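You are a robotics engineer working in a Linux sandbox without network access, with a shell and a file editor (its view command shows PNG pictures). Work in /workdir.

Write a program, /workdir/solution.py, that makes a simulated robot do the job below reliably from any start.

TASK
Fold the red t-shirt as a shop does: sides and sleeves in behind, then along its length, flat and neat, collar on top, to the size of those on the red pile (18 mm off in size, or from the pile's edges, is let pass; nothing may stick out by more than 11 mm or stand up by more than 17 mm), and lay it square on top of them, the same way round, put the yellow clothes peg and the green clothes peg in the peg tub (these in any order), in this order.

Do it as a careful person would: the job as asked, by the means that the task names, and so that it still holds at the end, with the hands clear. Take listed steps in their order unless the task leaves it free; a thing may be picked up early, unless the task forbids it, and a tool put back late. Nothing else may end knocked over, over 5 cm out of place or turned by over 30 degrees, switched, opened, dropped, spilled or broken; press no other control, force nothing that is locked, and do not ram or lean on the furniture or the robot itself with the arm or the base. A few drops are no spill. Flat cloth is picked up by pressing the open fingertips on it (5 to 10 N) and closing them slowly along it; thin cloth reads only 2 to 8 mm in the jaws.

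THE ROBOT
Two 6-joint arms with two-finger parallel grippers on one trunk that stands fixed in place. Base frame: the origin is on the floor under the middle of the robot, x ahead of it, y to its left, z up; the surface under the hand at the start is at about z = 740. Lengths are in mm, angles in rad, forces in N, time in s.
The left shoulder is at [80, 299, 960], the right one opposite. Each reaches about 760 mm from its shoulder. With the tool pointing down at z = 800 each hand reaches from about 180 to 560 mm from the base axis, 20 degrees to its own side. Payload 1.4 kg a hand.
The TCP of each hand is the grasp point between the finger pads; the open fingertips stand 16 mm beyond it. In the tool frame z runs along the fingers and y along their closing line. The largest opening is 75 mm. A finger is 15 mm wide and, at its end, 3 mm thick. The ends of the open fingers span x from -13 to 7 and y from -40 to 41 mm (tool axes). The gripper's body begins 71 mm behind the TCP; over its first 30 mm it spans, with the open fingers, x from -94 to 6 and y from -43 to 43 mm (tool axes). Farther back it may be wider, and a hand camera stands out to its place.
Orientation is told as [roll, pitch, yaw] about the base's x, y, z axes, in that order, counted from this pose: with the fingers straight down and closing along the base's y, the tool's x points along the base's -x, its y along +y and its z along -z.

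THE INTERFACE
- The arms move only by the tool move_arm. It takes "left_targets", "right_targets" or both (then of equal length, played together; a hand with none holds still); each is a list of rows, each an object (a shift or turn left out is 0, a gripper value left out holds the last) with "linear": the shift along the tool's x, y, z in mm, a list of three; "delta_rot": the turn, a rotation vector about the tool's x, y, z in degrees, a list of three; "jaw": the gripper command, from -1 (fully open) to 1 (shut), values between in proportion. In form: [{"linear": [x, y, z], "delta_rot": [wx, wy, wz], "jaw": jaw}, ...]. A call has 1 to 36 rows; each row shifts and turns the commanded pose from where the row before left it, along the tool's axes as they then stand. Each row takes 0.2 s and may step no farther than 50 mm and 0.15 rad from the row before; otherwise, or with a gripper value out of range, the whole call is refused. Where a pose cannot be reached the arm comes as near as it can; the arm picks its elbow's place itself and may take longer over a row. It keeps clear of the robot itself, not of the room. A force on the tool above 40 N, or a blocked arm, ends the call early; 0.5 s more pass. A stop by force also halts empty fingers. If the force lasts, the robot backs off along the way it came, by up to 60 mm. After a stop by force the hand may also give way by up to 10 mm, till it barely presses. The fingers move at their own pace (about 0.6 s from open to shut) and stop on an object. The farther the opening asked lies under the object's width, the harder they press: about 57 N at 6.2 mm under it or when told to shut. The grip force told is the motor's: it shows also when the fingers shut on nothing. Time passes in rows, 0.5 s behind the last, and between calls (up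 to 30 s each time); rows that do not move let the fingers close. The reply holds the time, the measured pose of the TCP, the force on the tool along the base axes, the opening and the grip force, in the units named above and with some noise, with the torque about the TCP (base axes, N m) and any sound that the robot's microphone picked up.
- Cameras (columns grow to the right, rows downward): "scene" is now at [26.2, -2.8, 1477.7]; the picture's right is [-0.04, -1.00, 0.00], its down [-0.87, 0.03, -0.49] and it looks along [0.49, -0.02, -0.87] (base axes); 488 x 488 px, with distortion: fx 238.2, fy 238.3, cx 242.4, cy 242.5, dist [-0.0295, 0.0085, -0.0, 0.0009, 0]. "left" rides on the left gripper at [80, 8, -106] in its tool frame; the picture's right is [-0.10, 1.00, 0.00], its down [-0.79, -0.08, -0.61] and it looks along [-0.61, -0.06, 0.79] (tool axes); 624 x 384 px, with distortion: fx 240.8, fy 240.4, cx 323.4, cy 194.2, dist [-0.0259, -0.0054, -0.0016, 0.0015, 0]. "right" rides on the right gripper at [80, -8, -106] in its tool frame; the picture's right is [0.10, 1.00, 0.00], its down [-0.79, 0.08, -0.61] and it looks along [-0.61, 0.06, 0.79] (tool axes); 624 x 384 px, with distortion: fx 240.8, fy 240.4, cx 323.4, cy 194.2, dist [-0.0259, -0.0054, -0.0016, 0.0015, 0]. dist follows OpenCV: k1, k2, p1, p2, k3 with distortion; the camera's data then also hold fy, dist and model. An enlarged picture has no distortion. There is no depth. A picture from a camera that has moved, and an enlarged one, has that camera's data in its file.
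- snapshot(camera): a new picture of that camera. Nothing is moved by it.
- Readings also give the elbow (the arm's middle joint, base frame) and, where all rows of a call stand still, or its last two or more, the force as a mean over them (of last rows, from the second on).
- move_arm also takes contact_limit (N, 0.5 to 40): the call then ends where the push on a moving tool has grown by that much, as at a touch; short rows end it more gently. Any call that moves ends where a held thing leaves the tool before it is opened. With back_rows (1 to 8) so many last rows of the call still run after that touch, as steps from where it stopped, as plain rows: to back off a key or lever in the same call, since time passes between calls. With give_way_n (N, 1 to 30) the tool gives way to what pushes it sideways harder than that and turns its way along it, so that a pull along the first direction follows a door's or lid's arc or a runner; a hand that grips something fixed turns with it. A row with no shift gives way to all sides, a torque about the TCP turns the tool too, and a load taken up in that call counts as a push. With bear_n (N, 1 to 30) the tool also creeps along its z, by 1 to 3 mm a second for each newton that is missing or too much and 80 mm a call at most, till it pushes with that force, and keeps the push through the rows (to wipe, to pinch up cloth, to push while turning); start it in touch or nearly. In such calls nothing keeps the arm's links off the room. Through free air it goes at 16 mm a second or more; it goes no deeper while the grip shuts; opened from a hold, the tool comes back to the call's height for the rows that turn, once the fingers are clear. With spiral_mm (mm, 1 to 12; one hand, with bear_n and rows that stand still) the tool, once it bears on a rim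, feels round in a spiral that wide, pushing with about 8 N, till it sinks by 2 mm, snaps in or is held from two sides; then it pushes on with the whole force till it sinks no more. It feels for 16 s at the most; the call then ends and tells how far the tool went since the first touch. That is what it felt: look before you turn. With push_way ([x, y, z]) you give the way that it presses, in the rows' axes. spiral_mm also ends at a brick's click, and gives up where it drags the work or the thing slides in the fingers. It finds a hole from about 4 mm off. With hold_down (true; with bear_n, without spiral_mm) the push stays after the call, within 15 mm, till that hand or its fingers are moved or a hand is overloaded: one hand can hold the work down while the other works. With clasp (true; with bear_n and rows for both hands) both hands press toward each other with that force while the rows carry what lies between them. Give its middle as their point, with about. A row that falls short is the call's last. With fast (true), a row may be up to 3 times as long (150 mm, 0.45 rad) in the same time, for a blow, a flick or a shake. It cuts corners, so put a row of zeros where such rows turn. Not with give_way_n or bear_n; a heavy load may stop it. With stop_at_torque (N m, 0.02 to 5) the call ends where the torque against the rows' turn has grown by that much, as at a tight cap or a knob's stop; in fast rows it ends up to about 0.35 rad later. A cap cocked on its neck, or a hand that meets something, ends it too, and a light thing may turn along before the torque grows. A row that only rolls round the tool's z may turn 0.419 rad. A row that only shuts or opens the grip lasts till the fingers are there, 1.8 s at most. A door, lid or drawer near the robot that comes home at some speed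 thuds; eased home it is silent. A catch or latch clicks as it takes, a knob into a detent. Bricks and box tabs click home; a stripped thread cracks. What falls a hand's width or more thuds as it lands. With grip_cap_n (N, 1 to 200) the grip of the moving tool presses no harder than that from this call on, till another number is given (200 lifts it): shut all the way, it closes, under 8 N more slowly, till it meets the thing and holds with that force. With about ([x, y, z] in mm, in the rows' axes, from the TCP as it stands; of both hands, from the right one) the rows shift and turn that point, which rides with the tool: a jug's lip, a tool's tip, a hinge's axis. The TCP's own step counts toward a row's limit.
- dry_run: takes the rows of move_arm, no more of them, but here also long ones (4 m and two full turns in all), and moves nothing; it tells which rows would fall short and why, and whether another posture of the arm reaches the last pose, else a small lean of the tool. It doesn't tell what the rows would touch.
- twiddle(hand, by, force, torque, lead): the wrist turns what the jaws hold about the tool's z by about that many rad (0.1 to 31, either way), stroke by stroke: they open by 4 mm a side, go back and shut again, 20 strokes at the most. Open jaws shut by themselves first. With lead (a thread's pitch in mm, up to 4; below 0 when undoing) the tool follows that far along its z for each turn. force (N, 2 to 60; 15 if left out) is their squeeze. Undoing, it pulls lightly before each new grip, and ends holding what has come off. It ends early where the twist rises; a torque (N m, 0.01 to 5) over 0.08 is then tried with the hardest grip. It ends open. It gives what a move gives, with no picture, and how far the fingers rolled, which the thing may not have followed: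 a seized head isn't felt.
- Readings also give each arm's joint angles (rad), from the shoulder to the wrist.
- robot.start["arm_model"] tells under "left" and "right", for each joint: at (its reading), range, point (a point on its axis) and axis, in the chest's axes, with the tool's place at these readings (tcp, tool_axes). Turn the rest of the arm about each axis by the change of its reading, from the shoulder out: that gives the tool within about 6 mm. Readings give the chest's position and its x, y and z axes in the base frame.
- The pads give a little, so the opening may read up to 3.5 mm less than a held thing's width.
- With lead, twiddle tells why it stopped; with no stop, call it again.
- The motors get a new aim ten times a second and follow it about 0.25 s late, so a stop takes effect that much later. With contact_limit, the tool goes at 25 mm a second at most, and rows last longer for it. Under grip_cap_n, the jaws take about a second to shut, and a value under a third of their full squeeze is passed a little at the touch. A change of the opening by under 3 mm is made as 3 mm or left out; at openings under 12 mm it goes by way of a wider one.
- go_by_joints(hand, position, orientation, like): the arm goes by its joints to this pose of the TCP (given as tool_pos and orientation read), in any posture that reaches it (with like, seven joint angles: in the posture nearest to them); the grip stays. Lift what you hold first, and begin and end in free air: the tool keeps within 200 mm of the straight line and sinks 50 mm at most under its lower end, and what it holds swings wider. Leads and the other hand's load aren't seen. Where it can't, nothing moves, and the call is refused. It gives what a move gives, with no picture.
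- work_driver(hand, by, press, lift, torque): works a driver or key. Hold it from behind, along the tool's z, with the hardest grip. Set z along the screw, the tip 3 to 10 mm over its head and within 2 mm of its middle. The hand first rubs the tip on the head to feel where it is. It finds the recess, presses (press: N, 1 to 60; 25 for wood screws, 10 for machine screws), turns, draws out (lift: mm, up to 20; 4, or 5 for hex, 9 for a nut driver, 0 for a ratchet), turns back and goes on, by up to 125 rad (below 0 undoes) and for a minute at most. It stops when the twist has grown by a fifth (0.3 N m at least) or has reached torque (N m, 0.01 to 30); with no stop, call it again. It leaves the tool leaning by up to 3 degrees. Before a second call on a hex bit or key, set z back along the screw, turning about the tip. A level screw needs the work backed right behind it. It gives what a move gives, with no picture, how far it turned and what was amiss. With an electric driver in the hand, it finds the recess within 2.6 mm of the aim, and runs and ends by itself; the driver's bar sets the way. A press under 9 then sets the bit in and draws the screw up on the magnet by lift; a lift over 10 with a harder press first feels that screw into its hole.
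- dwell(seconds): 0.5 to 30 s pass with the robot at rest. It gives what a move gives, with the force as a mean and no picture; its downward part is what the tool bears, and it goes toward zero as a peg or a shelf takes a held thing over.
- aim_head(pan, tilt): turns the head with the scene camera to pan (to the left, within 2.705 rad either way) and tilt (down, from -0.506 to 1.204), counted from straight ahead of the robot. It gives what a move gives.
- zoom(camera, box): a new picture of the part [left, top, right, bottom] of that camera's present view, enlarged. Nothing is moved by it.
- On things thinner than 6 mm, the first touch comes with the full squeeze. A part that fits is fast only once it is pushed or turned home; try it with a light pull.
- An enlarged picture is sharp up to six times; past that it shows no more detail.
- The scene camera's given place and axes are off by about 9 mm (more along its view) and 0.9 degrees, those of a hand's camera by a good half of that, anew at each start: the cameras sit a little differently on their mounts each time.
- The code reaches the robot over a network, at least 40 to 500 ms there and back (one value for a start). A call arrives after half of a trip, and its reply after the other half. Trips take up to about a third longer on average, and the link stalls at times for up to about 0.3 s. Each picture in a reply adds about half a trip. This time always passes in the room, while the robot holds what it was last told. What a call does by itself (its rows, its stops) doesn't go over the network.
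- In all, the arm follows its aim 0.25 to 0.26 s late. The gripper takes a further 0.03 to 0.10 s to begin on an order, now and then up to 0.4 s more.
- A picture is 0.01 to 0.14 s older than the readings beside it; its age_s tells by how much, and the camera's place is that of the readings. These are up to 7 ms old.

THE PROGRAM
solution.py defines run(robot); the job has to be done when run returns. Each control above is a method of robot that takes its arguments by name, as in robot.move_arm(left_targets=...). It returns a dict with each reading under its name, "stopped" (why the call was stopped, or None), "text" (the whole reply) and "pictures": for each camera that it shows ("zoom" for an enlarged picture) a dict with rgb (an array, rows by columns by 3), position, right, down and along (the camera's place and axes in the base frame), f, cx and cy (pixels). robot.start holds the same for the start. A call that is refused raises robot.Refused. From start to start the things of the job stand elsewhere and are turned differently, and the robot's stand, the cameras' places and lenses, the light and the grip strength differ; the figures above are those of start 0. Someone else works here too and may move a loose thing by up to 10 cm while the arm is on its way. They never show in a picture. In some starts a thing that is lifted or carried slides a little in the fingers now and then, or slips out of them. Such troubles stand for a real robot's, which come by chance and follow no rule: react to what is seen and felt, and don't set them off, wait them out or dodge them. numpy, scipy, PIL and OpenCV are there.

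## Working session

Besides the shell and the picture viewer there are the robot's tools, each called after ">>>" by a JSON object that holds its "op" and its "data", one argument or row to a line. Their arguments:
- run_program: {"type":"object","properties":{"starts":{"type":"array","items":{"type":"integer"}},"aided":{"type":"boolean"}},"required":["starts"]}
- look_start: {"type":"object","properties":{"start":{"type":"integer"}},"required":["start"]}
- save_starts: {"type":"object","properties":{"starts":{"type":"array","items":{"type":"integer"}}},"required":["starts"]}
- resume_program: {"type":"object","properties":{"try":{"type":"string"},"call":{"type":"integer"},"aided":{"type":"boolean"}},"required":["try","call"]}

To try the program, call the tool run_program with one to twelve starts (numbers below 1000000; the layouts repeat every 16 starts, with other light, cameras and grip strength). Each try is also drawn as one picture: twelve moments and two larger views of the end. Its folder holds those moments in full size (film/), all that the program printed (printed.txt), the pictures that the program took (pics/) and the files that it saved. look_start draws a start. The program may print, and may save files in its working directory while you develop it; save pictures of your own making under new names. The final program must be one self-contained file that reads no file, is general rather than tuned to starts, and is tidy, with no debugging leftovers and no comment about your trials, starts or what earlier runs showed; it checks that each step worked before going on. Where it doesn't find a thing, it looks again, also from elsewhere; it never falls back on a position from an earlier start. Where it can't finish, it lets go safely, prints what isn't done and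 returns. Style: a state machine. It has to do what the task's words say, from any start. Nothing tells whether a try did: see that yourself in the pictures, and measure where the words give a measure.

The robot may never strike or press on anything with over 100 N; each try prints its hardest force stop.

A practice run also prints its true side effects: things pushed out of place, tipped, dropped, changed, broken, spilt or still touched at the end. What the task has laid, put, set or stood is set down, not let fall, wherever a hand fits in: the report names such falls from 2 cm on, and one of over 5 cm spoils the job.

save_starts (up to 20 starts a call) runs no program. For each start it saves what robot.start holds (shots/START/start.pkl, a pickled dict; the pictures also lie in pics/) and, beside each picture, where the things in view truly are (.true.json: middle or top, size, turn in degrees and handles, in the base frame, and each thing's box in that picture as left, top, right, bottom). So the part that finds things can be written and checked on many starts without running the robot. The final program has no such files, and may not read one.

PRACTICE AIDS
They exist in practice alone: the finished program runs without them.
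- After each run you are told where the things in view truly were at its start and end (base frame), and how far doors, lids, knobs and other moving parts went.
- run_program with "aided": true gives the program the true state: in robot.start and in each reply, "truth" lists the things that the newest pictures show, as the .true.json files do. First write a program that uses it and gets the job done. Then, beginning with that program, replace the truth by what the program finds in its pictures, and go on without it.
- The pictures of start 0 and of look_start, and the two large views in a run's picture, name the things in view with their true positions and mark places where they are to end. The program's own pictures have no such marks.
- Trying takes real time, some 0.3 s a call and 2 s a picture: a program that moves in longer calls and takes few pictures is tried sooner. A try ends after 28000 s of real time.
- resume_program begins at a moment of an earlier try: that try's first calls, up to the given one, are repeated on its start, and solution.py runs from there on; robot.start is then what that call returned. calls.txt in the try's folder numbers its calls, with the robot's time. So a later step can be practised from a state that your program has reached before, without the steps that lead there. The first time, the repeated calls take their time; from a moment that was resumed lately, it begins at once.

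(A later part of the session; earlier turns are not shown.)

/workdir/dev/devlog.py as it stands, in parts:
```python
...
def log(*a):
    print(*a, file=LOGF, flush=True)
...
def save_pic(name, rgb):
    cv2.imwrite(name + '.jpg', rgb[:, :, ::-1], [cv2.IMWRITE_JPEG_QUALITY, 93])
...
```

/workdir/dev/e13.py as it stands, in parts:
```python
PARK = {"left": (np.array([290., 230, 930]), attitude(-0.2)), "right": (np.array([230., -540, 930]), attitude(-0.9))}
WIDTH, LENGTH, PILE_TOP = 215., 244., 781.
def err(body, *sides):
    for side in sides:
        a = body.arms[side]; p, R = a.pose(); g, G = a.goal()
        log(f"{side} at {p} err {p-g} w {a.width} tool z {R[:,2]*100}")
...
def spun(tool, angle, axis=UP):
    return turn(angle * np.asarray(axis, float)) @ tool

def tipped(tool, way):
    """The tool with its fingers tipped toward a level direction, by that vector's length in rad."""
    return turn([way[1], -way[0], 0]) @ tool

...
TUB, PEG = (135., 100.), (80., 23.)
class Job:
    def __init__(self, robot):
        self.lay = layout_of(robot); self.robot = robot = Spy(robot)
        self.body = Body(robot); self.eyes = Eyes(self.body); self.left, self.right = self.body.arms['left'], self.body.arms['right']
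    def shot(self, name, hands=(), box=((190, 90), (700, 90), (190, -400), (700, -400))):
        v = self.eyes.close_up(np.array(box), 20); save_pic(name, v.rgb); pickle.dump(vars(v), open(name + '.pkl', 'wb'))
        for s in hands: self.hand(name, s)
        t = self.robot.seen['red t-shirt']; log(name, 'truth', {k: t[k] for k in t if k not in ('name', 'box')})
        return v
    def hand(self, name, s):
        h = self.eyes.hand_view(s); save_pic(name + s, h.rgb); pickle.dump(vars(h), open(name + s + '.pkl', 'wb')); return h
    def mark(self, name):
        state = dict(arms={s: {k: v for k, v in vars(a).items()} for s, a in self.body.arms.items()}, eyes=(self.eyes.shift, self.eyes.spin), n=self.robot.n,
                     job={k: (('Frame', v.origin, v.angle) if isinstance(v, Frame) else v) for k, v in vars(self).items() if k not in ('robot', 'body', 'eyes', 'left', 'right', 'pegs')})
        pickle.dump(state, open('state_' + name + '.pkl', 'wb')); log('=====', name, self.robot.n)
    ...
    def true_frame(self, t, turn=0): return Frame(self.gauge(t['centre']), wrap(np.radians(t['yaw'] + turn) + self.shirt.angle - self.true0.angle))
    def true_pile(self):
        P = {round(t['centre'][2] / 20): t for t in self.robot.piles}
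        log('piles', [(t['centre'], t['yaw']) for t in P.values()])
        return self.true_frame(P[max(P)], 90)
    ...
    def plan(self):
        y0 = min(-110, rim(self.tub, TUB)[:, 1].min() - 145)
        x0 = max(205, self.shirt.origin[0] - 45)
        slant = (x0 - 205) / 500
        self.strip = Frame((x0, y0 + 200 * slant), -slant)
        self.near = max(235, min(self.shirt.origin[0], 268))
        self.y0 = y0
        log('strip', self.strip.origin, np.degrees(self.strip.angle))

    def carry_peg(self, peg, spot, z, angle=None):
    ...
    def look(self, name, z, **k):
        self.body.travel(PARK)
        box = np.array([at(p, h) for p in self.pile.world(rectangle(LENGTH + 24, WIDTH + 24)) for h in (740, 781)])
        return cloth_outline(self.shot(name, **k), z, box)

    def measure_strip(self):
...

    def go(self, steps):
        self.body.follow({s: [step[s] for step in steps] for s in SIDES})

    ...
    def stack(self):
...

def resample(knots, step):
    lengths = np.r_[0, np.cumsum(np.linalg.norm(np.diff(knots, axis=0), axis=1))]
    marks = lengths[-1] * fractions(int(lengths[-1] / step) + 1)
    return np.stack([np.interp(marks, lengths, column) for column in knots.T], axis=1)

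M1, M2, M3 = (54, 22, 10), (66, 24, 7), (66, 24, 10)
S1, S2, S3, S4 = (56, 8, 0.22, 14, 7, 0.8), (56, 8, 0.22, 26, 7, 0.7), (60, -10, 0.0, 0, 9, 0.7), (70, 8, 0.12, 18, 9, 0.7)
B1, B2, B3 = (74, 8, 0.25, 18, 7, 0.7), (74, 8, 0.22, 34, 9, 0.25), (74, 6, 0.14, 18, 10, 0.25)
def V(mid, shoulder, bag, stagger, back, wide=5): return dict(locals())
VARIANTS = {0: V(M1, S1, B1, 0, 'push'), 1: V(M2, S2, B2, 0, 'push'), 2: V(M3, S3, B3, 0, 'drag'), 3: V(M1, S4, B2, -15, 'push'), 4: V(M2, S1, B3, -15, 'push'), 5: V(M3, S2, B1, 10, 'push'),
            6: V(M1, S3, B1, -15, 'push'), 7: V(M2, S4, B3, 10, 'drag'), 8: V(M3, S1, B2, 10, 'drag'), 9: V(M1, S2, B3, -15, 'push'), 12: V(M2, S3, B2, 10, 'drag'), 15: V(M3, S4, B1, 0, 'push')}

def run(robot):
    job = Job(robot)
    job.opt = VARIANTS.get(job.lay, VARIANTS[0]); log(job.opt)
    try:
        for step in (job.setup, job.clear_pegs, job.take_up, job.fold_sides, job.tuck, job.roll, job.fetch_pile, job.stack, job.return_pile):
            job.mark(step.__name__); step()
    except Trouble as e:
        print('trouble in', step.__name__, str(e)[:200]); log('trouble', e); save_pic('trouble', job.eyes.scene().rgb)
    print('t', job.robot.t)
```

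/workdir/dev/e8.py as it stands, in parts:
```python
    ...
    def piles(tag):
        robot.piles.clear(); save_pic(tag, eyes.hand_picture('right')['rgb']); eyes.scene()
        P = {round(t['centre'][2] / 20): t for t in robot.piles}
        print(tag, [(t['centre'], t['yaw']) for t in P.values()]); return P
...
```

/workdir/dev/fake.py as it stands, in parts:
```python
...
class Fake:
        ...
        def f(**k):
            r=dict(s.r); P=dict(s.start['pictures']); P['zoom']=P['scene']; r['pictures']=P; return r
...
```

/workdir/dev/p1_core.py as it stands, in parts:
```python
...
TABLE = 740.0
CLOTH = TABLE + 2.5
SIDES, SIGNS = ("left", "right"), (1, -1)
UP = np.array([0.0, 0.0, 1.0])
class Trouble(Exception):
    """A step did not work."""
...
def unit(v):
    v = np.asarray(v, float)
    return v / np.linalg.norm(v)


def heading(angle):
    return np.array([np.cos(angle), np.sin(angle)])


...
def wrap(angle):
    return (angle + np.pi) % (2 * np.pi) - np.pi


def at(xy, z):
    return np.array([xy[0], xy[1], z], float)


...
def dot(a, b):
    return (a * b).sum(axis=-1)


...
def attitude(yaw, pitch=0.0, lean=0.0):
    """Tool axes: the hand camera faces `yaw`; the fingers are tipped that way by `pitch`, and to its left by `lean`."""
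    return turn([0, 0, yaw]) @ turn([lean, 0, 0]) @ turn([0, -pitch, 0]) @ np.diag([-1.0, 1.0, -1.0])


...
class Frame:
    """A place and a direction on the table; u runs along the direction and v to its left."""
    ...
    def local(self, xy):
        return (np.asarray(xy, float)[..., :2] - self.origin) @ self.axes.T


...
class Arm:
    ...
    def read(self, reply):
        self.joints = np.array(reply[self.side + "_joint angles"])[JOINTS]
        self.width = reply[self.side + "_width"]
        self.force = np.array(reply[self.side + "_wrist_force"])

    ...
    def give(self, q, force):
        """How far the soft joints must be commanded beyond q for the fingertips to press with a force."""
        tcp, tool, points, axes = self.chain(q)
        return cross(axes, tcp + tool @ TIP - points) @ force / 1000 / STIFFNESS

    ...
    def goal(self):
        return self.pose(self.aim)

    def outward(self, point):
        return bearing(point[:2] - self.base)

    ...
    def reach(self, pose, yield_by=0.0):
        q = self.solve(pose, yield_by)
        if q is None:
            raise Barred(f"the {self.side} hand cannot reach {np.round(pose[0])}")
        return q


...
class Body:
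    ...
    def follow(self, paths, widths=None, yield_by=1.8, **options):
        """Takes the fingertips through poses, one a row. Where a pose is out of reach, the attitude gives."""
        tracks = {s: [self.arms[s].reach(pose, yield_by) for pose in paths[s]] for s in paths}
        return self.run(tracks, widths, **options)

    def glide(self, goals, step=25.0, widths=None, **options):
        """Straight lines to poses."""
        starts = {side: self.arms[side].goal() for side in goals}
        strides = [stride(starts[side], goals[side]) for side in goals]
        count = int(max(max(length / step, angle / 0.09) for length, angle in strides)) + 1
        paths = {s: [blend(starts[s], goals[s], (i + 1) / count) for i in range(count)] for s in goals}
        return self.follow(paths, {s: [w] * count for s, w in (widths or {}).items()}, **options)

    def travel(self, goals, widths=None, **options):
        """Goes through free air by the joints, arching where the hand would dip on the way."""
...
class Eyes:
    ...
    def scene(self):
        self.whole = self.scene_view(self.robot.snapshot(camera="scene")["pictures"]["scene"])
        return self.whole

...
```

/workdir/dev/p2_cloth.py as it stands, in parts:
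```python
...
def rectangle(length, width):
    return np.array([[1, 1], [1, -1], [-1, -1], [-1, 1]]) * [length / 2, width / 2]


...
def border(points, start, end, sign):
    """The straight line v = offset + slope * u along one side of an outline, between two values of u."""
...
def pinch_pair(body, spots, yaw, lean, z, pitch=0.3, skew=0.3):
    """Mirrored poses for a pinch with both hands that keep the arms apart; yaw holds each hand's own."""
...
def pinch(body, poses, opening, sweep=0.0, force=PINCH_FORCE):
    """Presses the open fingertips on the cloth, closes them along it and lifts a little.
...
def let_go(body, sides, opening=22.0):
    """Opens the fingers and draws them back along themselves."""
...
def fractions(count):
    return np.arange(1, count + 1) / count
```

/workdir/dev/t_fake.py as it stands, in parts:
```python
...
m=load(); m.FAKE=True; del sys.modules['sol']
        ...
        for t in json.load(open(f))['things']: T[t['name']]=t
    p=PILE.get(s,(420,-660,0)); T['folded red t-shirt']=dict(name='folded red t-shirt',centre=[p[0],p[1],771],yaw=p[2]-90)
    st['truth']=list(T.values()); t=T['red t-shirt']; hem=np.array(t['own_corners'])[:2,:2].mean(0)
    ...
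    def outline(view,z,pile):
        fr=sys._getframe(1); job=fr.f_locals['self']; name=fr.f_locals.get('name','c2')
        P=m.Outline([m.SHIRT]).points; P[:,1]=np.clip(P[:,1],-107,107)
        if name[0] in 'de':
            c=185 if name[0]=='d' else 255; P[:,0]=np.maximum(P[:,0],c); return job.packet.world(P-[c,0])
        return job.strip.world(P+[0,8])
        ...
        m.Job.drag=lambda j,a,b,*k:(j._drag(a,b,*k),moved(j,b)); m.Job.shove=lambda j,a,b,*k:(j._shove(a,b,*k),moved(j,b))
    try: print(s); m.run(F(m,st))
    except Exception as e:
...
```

View /tmp/a.png

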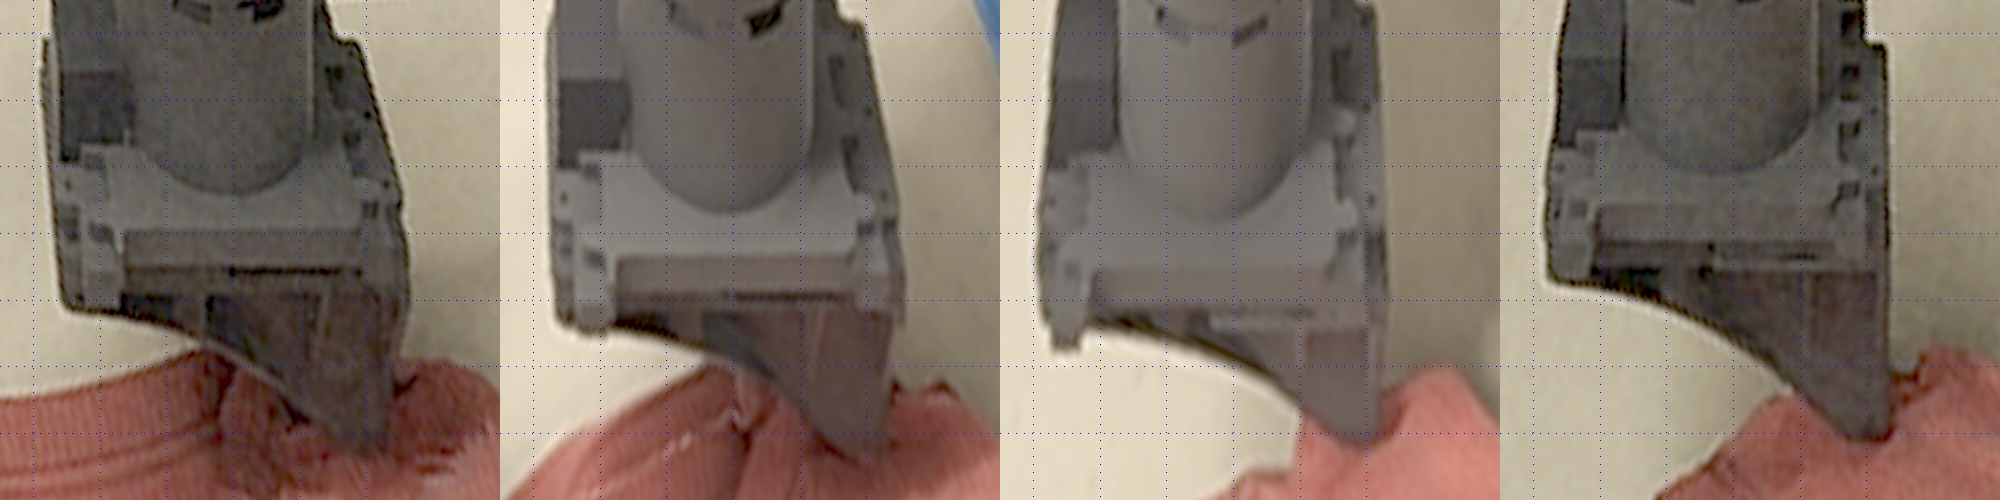

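```bash
cd /workdir && python3 - <<'E'
src=open('dev/e13.py').read()
head=src[:src.index("    def go(self, steps):")]
head=head.replace("        self.y0 = y0\n","        self.y0 = y0\n        self.lane = min(y0, -135)\n")
head=head.replace("class Job:",'''def resample(knots, step):
    """Rows at even steps along a line of knots; the first three columns count as the place."""
    knots = np.array(knots, float)
    lengths = np.r_[0, np.cumsum(np.linalg.norm(np.diff(knots[:, :3], axis=0), axis=1) + 1e-6)]
    marks = lengths[-1] * fractions(int(lengths[-1] / step) + 1)
    return np.stack([np.interp(marks, lengths, column) for column in knots.T], axis=1)

def between(start, end, t):
    """The frame at fraction t of the arc that carries one frame to another."""
    spin, way = wrap(end.angle - start.angle) + 1e-9, end.origin - start.origin
    chord = Frame((0, 0), (t - 1) * spin / 2).world(way) * np.sin(t * spin / 2) / np.sin(spin / 2)
    return Frame(start.origin + chord, start.angle + t * spin)

class Hold:
    """Both hands' grips on a line across the shirt; the frame lies in the middle of that line."""

    def __init__(self, body, frame):
        self.body = body
        self.grips = {s: frame.local(body.arms[s].goal()[0]) for s in SIDES}
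        self.tools = {s: spun(body.arms[s].goal()[1], -frame.angle) for s in SIDES}
        self.knot = [*frame.origin, np.mean([body.arms[s].goal()[0][2] for s in SIDES]) - TABLE, frame.angle, 0, 0]

    def move(self, *knots, step=22):
        """Each knot is x, y, height, angle, the fingers' tip toward the collar, and the hands' spread."""
        paths = {s: [] for s in SIDES}
        for x, y, z, angle, tip, spread in resample([self.knot, *knots], step):
            tip = min(tip, (x - 245 + 0.5 * z) / 170)
            for s, sign in zip(SIDES, SIGNS):
                paths[s].append((at(Frame((x, y), angle).world(self.grips[s] + [0, sign * spread]), TABLE + z),
                                 spun(tipped(self.tools[s], [tip, 0]), angle)))
        self.body.follow(paths)
        self.knot = list(knots[-1])
        err(self.body, *SIDES)

class Job:''')
body='''    def measure(self, name, length, z=TABLE + 8):
        world = self.look(name, z, box=self.packet.world(rectangle(length + 60, 280) + [length / 2, 0])); o = self.packet.local(world)
        first, last = o[:, 0].min() + 25, o[:, 0].max() - 50
        (right, s1), (left, s2) = border(o, first, last, -1), border(o, first, last, 1)
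        frame = Frame(self.packet.world([0, (left + right) / 2]), self.packet.angle + np.arctan((s1 + s2) / 2))
        fold, s3 = border(frame.local(world)[:, ::-1], -80, 80, -1)
        self.packet = frame = Frame(frame.world([fold, 0]), frame.angle)
        self.outline = o = frame.local(world)
        self.top = o[:, 0].max()
        log('packet', name, frame.origin, round(np.degrees(frame.angle), 1), 'widths', np.array([left - right + (s2 - s1) * u for u in (first, last)]), 'fold slope', round(np.degrees(s3), 1), 'size', np.ptp(o, axis=0), 'top', round(self.top), 'top_z', self.robot.seen['red t-shirt']['top_z'])

    def take_across(self, frame, u, opening=66, lean=0.0, sweep=0.0, z=CLOTH + 2, enough=4.0, force=8):
        body = self.body
        middle = max(u, 65)
        edges = [np.dot(border(self.outline, middle - 45, middle + 45, sign), [1, middle]) for sign in SIGNS]
        for attempt in range(2):
            spots = {s: frame.world([u, edge - k * (24 + 5 * attempt)]) for s, k, edge in zip(SIDES, SIGNS, edges)}
            poses = pinch_pair(body, spots, {"left": frame.angle - 1.57, "right": frame.angle + 1.57}, -lean, z)
            if not attempt: body.travel({s: (p + [0, 25 * k, 90], R) for (s, (p, R)), k in zip(poses.items(), SIGNS)})
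            try: pinch(body, poses, opening, sweep, force)
            except Barred: raise
            except Trouble as e: log('missed', e)
            log('grip widths', [body.arms[s].width for s in SIDES])
            if attempt or min(body.arms[s].width for s in SIDES) >= enough: break
            body.grip({s: [opening] for s in SIDES})
        return Hold(body, Frame(frame.world([u - sweep * -1, np.mean(edges)]), frame.angle))

    def slide(self, u, goal):
        """Slides the shirt on the table under pressing fingertips, at u from its fold."""
        body, start = self.body, self.packet
        if self.opt['shift'] == 'one':
            self.drag([Frame(f.world([u, 0]), f.angle) for f in (start, goal)], CLOTH + 6, self.opt['press'], within=600)
        else:
            way = goal.origin - start.origin; force = self.opt['press']
            def pose(s, k, t, z=CLOTH + 8):
                frame = between(start, goal, t)
                return at(frame.world([u, k * 84]), z), tipped(attitude(frame.angle - k * 1.4), [0.1 + 0.35 * t, -k * 0.35])
            def pressed(s, p, pull):
                arm = body.arms[s]; q = arm.reach(p, 0.6); return q + arm.give(q, at(pull, -force))
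            both = list(zip(SIDES, SIGNS))
            body.travel({s: pose(s, k, 0, CLOTH + 80) for s, k in both}, dict.fromkeys(SIDES, 10))
            body.run({s: [body.arms[s].reach(pose(s, k, 0, CLOTH + h), 0.6) for h in (50, 30, 18)] + [pressed(s, pose(s, k, 0), (0, 0))] * 2 for s, k in both}, settle=False)
            n = int(np.linalg.norm(way) / 18) + 2; pull = 0.5 * (force + 1) * unit(way)
            body.run({s: [pressed(s, pose(s, k, t), pull * min(1, t * n / 2)) for t in fractions(n)] for s, k in both}, settle=False)
            for s, k in both: log('slid', s, body.arms[s].pose()[0] - pose(s, k, 1)[0], body.arms[s].force)
            here = {s: body.arms[s].pose() for s in SIDES}
            body.run({s: [pressed(s, here[s], (0, 0))] + [body.arms[s].reach((here[s][0] + h * UP, here[s][1]), 0.6) for h in (0, 12, 35, 70)] for s in SIDES})
        self.packet = goal

    def tuck(self):
        self.measure_strip()
        u = self.opt['t1']
        hold = self.take_across(self.strip, u)
        x, y = hold.knot[0], self.lane
        fold = self.opt['ridge'] - 245 + u
        end = max(x - 8, 275)
        hold.move([x + u - 5, y, u - 12, 0, 0.35, 4]); self.shot('b1', SIDES)
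        hold.move([x + u - 25, y, u - 35, 0, 0.5, 4], [end + 14, y, 30, 0, 0.5, 4], [end, y, 12, 0, 0.5, 4])
        if self.opt['shift'] == 'grip':
            hold.move([end, y, 5, 0, 0.6, 4], [fold + 22 + 15, y, 5, 0, 0.6, 4], step=14); self.shot('b2', SIDES)
            hold.move([fold + 22, y, 12, 0, 0.5, 4])
        let_go(self.body, SIDES, 30)
        self.packet = Frame((hold.knot[0] - 22, y), 0); log('hands ended', hold.knot)
        self.measure('b3', 390)
        if self.opt['shift'] != 'grip':
            self.slide(200, Frame((fold, y), 0)); self.measure('b4', 390)

    def roll(self):
        u = self.top - self.opt['half']
        hem = self.packet.origin[0] + self.length - self.top
        hold = self.take_across(self.packet, u)
        x, y, h = hold.knot[0], self.lane, self.opt['h']
        end = hem - (self.length - self.opt['half']) + 22 - 18
        log('roll from', x, 'hem', hem, 'to', end)
        hold.move([x - 40, y, 0.7 * h, 0, 0.1, 4], [x - 110, y, h, 0, 0.2, 4]); self.shot('c1', SIDES)
        hold.move([end + 75, y, h, 0, 0.4, 4], [end + 28, y, 0.62 * h, 0, 0.5, 4]); self.shot('c2', SIDES)
        hold.move([end + 5, y, 35, 0, 0.5, 4], [end, y, 14, 0, 0.5, 4])
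        if self.opt['shift'] == 'grip':
            self.shot('c3', SIDES)
            hold.move([end, y, 6, 0, 0.6, 4], [self.opt['fold'] + 22 + 25, y, 6, 0, 0.6, 4], step=16); self.shot('c4', SIDES)
            hold.move([self.opt['fold'] + 22, y, 12, 0, 0.5, 4])
        elif end < 250: hold.move([250, y, 10, 0, 0.5, 4])
        let_go(self.body, SIDES, 30)
        self.packet = Frame((hold.knot[0] - 22, y), 0); log('hands ended', hold.knot)
        self.measure('d0', 244)
        for attempt in range(2):
            if self.packet.origin[0] > self.opt['fold'] - 20: break
            if self.opt['shift'] == 'grip': self.opt['shift'] = 'one'
            self.slide(self.opt['at'], Frame((self.opt['fold'], y), 0)); self.measure('d%d' % (attempt + 1), 244)

    def drag(self, frames, z, force, opening=70, within=560):
        body, right = self.body, self.right
        start = frames[0]
        grip = start.local(start.origin - max(0, np.linalg.norm(start.origin - right.base) - within) * heading(right.outward(start.origin)))
        knots = np.array([[*f.world(grip), 0, f.angle] for f in frames])
        far = np.linalg.norm(knots[:, :2] - right.base, axis=1)
        yaws = [right.outward(k[:2]) - k[3] for k in knots]
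        yaw = np.average(yaws, weights=np.maximum(far - 450, 20))
        def pose(k): return at(k[:2], z), attitude(yaw + k[3], np.clip((far.max() - 480) / 230, 0, 0.6))
        def pressed(p, pull):
            q = right.reach(p, 0.5); return q + right.give(q, at(pull, -force))
        point, tool = pose(knots[0])
        body.travel({"right": (point + 70 * UP, tool)}, {"right": opening})
        body.run({"right": [right.reach((point + h * UP, tool), 0.5) for h in (40, 20, 8)] + [pressed((point, tool), (0, 0))] * 2}, settle=False)
        first = right.pose()[0]; log('pressed', first - point, right.force)
        path = resample(knots, 18); ways = np.diff(np.vstack([knots[:1], path]), axis=0)[:, :2]
        body.run({"right": [pressed(pose(k), 0.5 * (force + 4) * unit(w) * min(1, (i + 1) / 2)) for i, (k, w) in enumerate(zip(path, ways))]}, settle=False)
        log('drag miss', (right.pose()[0] - first)[:2] - (knots[-1] - knots[0])[:2], right.force)
        here = right.pose()
        body.run({"right": [pressed(here, (0, 0))] + [right.reach((here[0] + h * UP, here[1]), 0.5) for h in (0, 10, 30, 70)]})

    def push_pose(self, frame, sign, u, gap, z, front=True):
        point = at(frame.world([u, sign * (WIDTH / 2 + 6 + gap)]), TABLE + z)
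        return point, attitude(frame.angle - sign * np.pi / 2, self.opt['pitch']) if front else attitude(frame.angle + sign * np.pi / 2, -0.06)

    def push(self, start, end, front):
        body = self.body
        way, spin = between(start, end, 0.5).local([start.origin, end.origin]), wrap(end.angle - start.angle)
        way = way[1] - way[0]
        u = np.clip((-WIDTH / 2 * way[0] - 88 ** 2 * spin) / abs(way[1]), -70, 70)
        log('push', way, round(np.degrees(spin)), 'u', round(u))
        pose = lambda t, gap, z=10: self.push_pose(between(start, end, t), 1, u, gap, z, front)
        body.travel({"right": pose(0, 24, 130)}, {"right": 72})
        body.follow({"right": [pose(0, 24, z) for z in (100, 70, 40, 20, 10)] + [pose(0, g) for g in (12, 0)]}, yield_by=0.3)
        self.hand('push%d' % front, 'right')
        body.follow({"right": [pose(t, 0) for t in fractions(int(np.linalg.norm(way) / 18) + 2)]}, yield_by=0.3); err(body, "right")
        body.follow({"right": [pose(1, g, z) for g, z in ((8, 11), (18, 16), (24, 40), (24, 85), (24, 130))]}, yield_by=0.6)

    def clasp(self, start, end):
        body, both = self.body, list(zip(SIDES, SIGNS))
        def paths(steps): return {s: [self.push_pose(between(start, end, t), k, 0, gap, z) for t, gap, z in steps] for s, k in both}
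        body.travel({s: p[0] for s, p in paths([(0, 26, 120)]).items()}, dict.fromkeys(SIDES, 72))
        body.follow(paths([(0, 26, z) for z in (90, 60, 35, 18, 11)] + [(0, g, 11) for g in (14, 4, -3, -7)] + [(t, -7, 11) for t in fractions(5)]), yield_by=0.3)
        err(body, *SIDES); log('forces', self.left.force, self.right.force)
        for s in SIDES: self.hand('clasp', s)
        body.follow(paths([(1, 0, 11), (1, 8, 12), (1, 16, 25), (1, 16, 60), (1, 16, 100)]), yield_by=0.3)

    def see_pile(self, name, park=PARK):
        self.body.travel(park); self.shot(name, box=self.pile.world(rectangle(340, 340))); self.pile = self.true_pile()
        P = {round(t['centre'][2] / 20): t for t in self.robot.piles}; self.lower = self.true_frame(P[min(P)], 90)

    def fetch_pile(self):
        packet = self.packet
        target = Frame(packet.world([-45 - LENGTH / 2, 0]), packet.angle)
        if target.origin[0] < 295: raise Trouble('no room for the pile')
        beside = Frame(target.world([0, -240]), target.angle)
        force = self.opt['force']
        if np.linalg.norm(beside.origin - self.pile.origin) > 120:
            self.drag([self.pile, beside], PILE_TOP, force); self.pile = beside; self.see_pile('e1'); log('pile off', beside.local(self.pile.origin), np.degrees(self.pile.angle - target.angle))
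        self.drag([self.pile, Frame(target.world([0, -215]), target.angle), target], PILE_TOP, force)
        self.pile = target; self.see_pile('e2'); log('pile off', target.local(self.pile.origin), np.degrees(self.pile.angle - target.angle))
        try: self.clasp(Frame((self.pile.origin + self.lower.origin) / 2, (self.pile.angle + self.lower.angle) / 2), target)
        except Trouble as e:
            log('clasp trouble', e); self.body.glide({s: (self.body.arms[s].goal()[0] + 100 * UP, self.body.arms[s].goal()[1]) for s in SIDES})
        self.see_pile('e3'); log('pile off', target.local(self.pile.origin), np.degrees(self.pile.angle - target.angle))

    def tow(self):
        self.measure('e4', 244)
        opening, outside, lean, sweep = self.opt['scoop']
        hold = self.take_across(self.packet, opening / 2 * np.cos(lean) - outside, opening, lean, sweep, CLOTH - 1 if outside > 0 else CLOTH + 8)
        self.shot('f0', SIDES)
        pile, h, tip = self.pile, 41 + self.opt['over'], 0.55 - lean
        def knot(u, z, tip=tip): return [*pile.world([u, 0]), z, pile.angle, tip, 4]
        first = pile.local(hold.knot[:2])[0]
        last = -self.top / 2 + (first - pile.local(self.packet.origin)[0])
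        hold.move(knot(first - 12, 55, 0), knot(first - 45, h, tip / 2), knot(0, h)); self.shot('f1', SIDES)
        hold.move(knot(last + 45, h - 5), knot(last + 8, 41 + 22), knot(last, 41 + 12)); self.shot('f2', SIDES, box=pile.world(rectangle(320, 320)))
        let_go(self.body, SIDES, 34)
        self.see_pile('f3')
        log('hands ended', last)

    def pat(self):
        body, pile = self.body, self.pile
        for u in (-100, -60):
            poses = {s: (at(pile.world([u, k * 85]), PILE_TOP + 10), attitude(pile.angle - k * 1.57, 0.3)) for s, k in zip(SIDES, SIGNS)}
            body.travel({s: (p + 60 * UP, R) for s, (p, R) in poses.items()}, dict.fromkeys(SIDES, 20))
            tracks = {}
            for s, (p, R) in poses.items():
                arm = body.arms[s]; q = arm.reach((p, R), 0.3)
                tracks[s] = [arm.reach((p + h * UP, R), 0.3) for h in (35, 15)] + [q + arm.give(q, -10 * UP)] * 8 + [arm.reach((p + h * UP, R), 0.3) for h in (0, 20, 60)]
            body.run(tracks)
        self.see_pile('f4')

    def return_pile(self):
        home = self.home
        way = home.origin - self.lower.origin
        if home.origin[1] > -480: self.push(self.lower, home, False)
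        else:
            t = (-420 - self.lower.origin[1]) / way[1]
            middle = Frame(self.lower.origin + t * way, 0.8 * np.arctan2(way[0], -way[1]))
            self.push(self.lower, middle, False)
            self.pile = middle; self.see_pile('g0', {"right": (np.array([230., -60, 930]), attitude(0.9))}); log('pile off', middle.local(self.lower.origin), np.degrees(self.lower.angle - middle.angle))
            self.push(self.lower, home, True)
        self.body.travel({"right": (at(self.right.base + min(480, np.linalg.norm(home.origin - self.right.base)) * unit(home.origin - self.right.base), 980), attitude(home.angle - 0.3, -0.2))}); self.hand('g1', 'right')
        self.pile = home; self.see_pile('g2', {"right": (np.array([230., -60, 930]), attitude(0.9))})
        log('pile back', home.local(self.pile.origin), np.degrees(self.pile.angle - home.angle))

C1, C2, C3, C4 = (44, 8, 0.3, 10), (56, 8, 0.22, 14), (40, 8, 0.5, 14), (54, -5, 0.0, 0)
def V(shift, press, at, h, scoop, over, force, pitch=0.6, t1=100, ridge=510, half=243, fold=505): return dict(locals())
VARIANTS = {0: V('grip', 7, 130, 130, C1, 45, 12), 1: V('one', 6, 130, 130, C2, 45, 20), 2: V('two', 5, 120, 130, C3, 45, 12, 0.7), 3: V('grip', 7, 130, 100, C4, 30, 20),
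            4: V('one', 10, 150, 100, C1, 30, 7, 0.7), 5: V('two', 8, 120, 100, C2, 65, 12), 6: V('grip', 7, 130, 145, C3, 65, 20, 0.7), 7: V('one', 4, 130, 145, C4, 45, 12),
            8: V('two', 3, 120, 145, C1, 65, 12), 9: V('grip', 7, 130, 115, C2, 30, 12), 12: V('one', 7, 110, 115, C3, 30, 12), 15: V('two', 5, 90, 115, C4, 45, 20)}

def run(robot):
    job = Job(robot)
    job.opt = dict(VARIANTS.get(job.lay, VARIANTS[0])); log(job.opt)
    try:
        for step in (job.setup, job.clear_pegs, job.take_up, job.fold_sides, job.tuck, job.roll, job.fetch_pile, job.tow, job.pat, job.return_pile):
            job.mark(step.__name__); step()
    except Trouble as e:
        print('trouble in', step.__name__, str(e)[:200]); log('trouble', e); save_pic('trouble', job.eyes.scene().rgb)
    print('t', job.robot.t)
'''
open('dev/e14.py','w').write(head+body)
t=open('dev/t_fake.py').read()
a=t.index("        if name[0] in 'de':"); b=t.index("    try: print(s)")
t=t[:a]+'''        if name[0] in 'bdef':
            c=110 if name[0]=='b' else 255; P[:,0]=np.maximum(P[:,0],c); return job.packet.world(P-[c,0])
        return job.strip.world(P+[0,8])
    m.cloth_outline=outline
    if not hasattr(m.Job,'_see'):
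        m.Job._see=m.Job.see_pile
        def see(job,*a): job.robot.piles.append(dict(centre=[*job.pile.origin,771],yaw=np.degrees(job.pile.angle)-90)); job._see(*a)
        m.Job.see_pile=see
'''+t[b:]
t=t.replace("T['folded red t-shirt']=","T['red t-shirt'].setdefault('top_z',0); T['folded red t-shirt']=")
open('dev/t_fake.py','w').write(t)
E
cat dev/p1_core.py dev/p2_cloth.py dev/devlog.py dev/e14.py > solution.py && time python3 dev/t_fake.py 0 1 2 3 4 5 6 7 8 9 12 15 2>&1 | cut -c1-200
```

```text
0
   gap -3 left rail plate 3 8 move:927 tow:1262
   gap 1 right wrist col 0 1 grip:354 let_go:800 tow:1263
   gap 7 right wrist col 0 7 let_go:806 tow:1263
t 259.0999999999948
1
   gap -5 left rail plate 3 7 move:927 tow:1262
   gap 3 right rail plate 0 1 grip:354 let_go:800 tow:1263
t 278.1999999999939
2
   gap -17 left rail plate 4 7 move:927 tow:1262
   gap -7 left rail plate 0 1 grip:354 let_go:800 tow:1263
   gap 3 left finger plate 0 7 let_go:806 tow:1263
t 301.9999999999928
3
t 262.4999999999946
4
   gap -3 right wrist col 5 8 move:927 tow:1262
   gap 1 right wrist col 0 1 grip:354 let_go:800 tow:1263
   gap 7 right wrist col 0 7 let_go:806 tow:1263
t 284.39999999999355
5
   gap 4 right cam plate 0 7 drag:1205 fetch_pile:1244
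   gap -2 right wrist col 3 8 move:927 tow:1262
   gap 3 right rail plate 0 1 grip:354 let_go:800 tow:1263
t 305.1999999999926
6
   gap -17 left rail plate 5 8 move:927 tow:1262
   gap -7 left rail plate 0 1 grip:354 let_go:800 tow:1263
   gap 3 left finger plate 0 7 let_go:806 tow:1263
t 261.4999999999946
7
t 289.3999999999934
8
   gap -4 right wrist col 4 8 move:927 tow:1262
   gap 1 right wrist col 0 1 grip:354 let_go:800 tow:1263
   gap 7 right wrist col 0 7 let_go:806 tow:1263
t 260.39999999999463
9
   gap -1 right wrist col 3 7 move:927 tow:1262
   gap 3 right rail plate 0 1 grip:354 let_go:800 tow:1263
t 235.09999999999587
12
   gap -10 right cam col 20 22 drag:1202 fetch_pile:1244
   gap -20 right cam upper 6 7 drag:1205 fetch_pile:1244
   gap 4 right cam upper 0 10 travel:350 see_pile:1234 fetch_pile:1244
   gap -17 left rail plate 4 7 move:927 tow:1262
   gap -7 left rail plate 0 1 grip:354 let_go:800 tow:1263
   gap 3 left finger plate 0 7 let_go:806 tow:1263
t 283.7999999999936
15
t 285.3999999999935
real	1m4.549s
user	1m3.587s
sys	0m0.339s
```

```bash
cd /workdir && python3 - <<'E'
s=open('dev/e14.py').read()
s=s.replace("""    def __init__(self, body, frame):
        self.body = body
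""","""    def __init__(self, body, frame, lean):
        self.body = body
""")
s=s.replace("self.tools = {s: spun(body.arms[s].goal()[1], -frame.angle) for s in SIDES}\n        self.knot","self.tools = {s: tipped(spun(body.arms[s].goal()[1], -frame.angle), [-lean, 0]) for s in SIDES}\n        self.knot")
s=s.replace("- TABLE, frame.angle, 0, 0]","- TABLE, frame.angle, lean, 0]")
s=s.replace("Frame(frame.world([u - sweep * -1, np.mean(edges)]), frame.angle))","Frame(frame.world([u + sweep, np.mean(edges)]), frame.angle), lean)")
s=s.replace("41 + self.opt['over'], 0.55 - lean","41 + self.opt['over'], 0.55")
s=s.replace("knot(first - 12, 55, 0), knot(first - 45, h, tip / 2)","knot(first - 12, 55, lean), knot(first - 45, h, (lean + tip) / 2)")
s=s.replace("np.clip((far.max() - 480) / 230, 0, 0.6))","np.clip((np.linalg.norm(k[:2] - right.base) - 470) / 230, 0, 0.6))")
s=s.replace("C1, 45, 12), 1:","C1, 45, 12, fold=540), 1:").replace("C3, 45, 12, 0.7)","C3, 45, 12, 0.7, fold=540)").replace("C2, 65, 12), 6","C2, 65, 12, fold=535), 6").replace("C3, 30, 12), 15","C3, 30, 12, fold=540), 15").replace("C1, 30, 7, 0.7)","C1, 30, 7, 0.7, fold=530)").replace("C3, 65, 20, 0.7)","C3, 65, 20, 0.7, fold=530)")
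open('dev/e14.py','w').write(s)
E
cat dev/p1_core.py dev/p2_cloth.py dev/devlog.py dev/e14.py > solution.py && time LIM=12 python3 dev/t_fake.py 0 1 2 3 4 5 6 7 8 9 12 15 2>&1 | cut -c1-200; grep -E "^(pinch|roll from|push|hands)" /tmp/f/log.txt | sed -n 1,45p
```

```text
0
t 259.2999999999948
1
   gap 12 left rail plate 3 17 pat:1276
t 277.79999999999393
2
t 302.19999999999277
3
   gap 12 left rail plate 3 17 pat:1276
t 262.2999999999946
4
t 283.7999999999936
5
t 305.5999999999926
6
t 261.29999999999467
7
   gap 12 left rail plate 3 17 pat:1276
t 289.1999999999934
8
   gap 12 left rail plate 3 17 pat:1276
t 260.19999999999465
9
   gap 9 left cam plate 10 11 glide:331 take_up:1015
   gap 12 left rail plate 3 17 pat:1276
t 234.89999999999588
12
t 284.59999999999354
15
   gap 12 left rail plate 3 17 pat:1276
t 285.3999999999935
pinch left [210.    3.5 745.5] [  0.  -25.8]
pinch right [602.    3.5 746.5] [20.5 34.4]
pinch left [305.  -19.  746.6] [-90.   17.2]
pinch right [ 305.  -185.   746.6] [90.  17.2]
pinch left [305.  -24.  746.6] [-90.   17.2]
pinch right [ 305.  -180.   746.6] [90.  17.2]
hands ended [387, -135, 12, 0, 0.5, 4]
pinch left [510.7 -52.  747.9] [-90.   28.6]
pinch right [ 510.7 -218.   746.6] [90.  17.2]
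pinch left [510.7 -57.  748.2] [-90.   31.5]
pinch right [ 510.7 -213.   746.6] [90.  17.2]
roll from 510.67647058823536 hem 475.0 to 223.32352941176464
hands ended [562, -135, 12, 0, 0.5, 4]
pinch left [553.  -52.  743.9] [-90.   20.1]
pinch right [ 553.  -218.   743.6] [90.  17.2]
pinch left [553.  -57.  743.9] [-90.   20.1]
pinch right [ 553.  -213.   743.6] [90.  17.2]
hands ended -98.8208325333543
push [  -4.4 -285.1] -1 u 2
push [  -0.7 -105. ] 0 u 0
pinch left [204.1 -80.8 745.9] [  0.8 -28.6]
pinch right [637.  -75.  746.2] [20.9 31.5]
pinch left [305.  -19.  746.6] [-90.   17.2]
pinch right [ 305.  -185.   746.6] [90.  17.2]
pinch left [305.  -24.  746.6] [-90.   17.2]
pinch right [ 305.  -180.   746.6] [90.  17.2]
hands ended [np.float64(297.0), -135, 12, 0, 0.5, 4]
pinch left [510.7 -52.  747.9] [-90.   28.6]
pinch right [ 510.7 -218.   746.6] [90.  17.2]
pinch left [510.7 -57.  748.2] [-90.   31.5]
pinch right [ 510.7 -213.   746.6] [90.  17.2]
roll from 510.67647058823536 hem 475.0 to 223.32352941176464
hands ended [250, -135, 10, 0, 0.5, 4]
pinch left [524.3 -52.  743.6] [-90.   17.2]
pinch right [ 524.3 -218.   743.6] [90.  17.2]
pinch left [524.3 -57.  743.6] [-90.   17.2]
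pinch right [ 524.3 -213.   743.6] [90.  17.2]
hands ended -88.5131067128607
push [   7.6 -285.2] 2 u -4
push [  -2.8 -165.1] 3 u -1
pinch left [ 261.6 -149.1  743.2] [ 1.5 -5.7]
pinch right [ 658.5 -138.4  746.5] [11.  34.4]
pinch left [305.  -19.  746.6] [-90.   17.2]
pinch right [ 305.  -185.   746.6] [90.  17.2]
pinch left [305.  -24.  746.6] [-90.   17.2]
real	1m0.972s
user	1m0.631s
sys	0m0.295s
```

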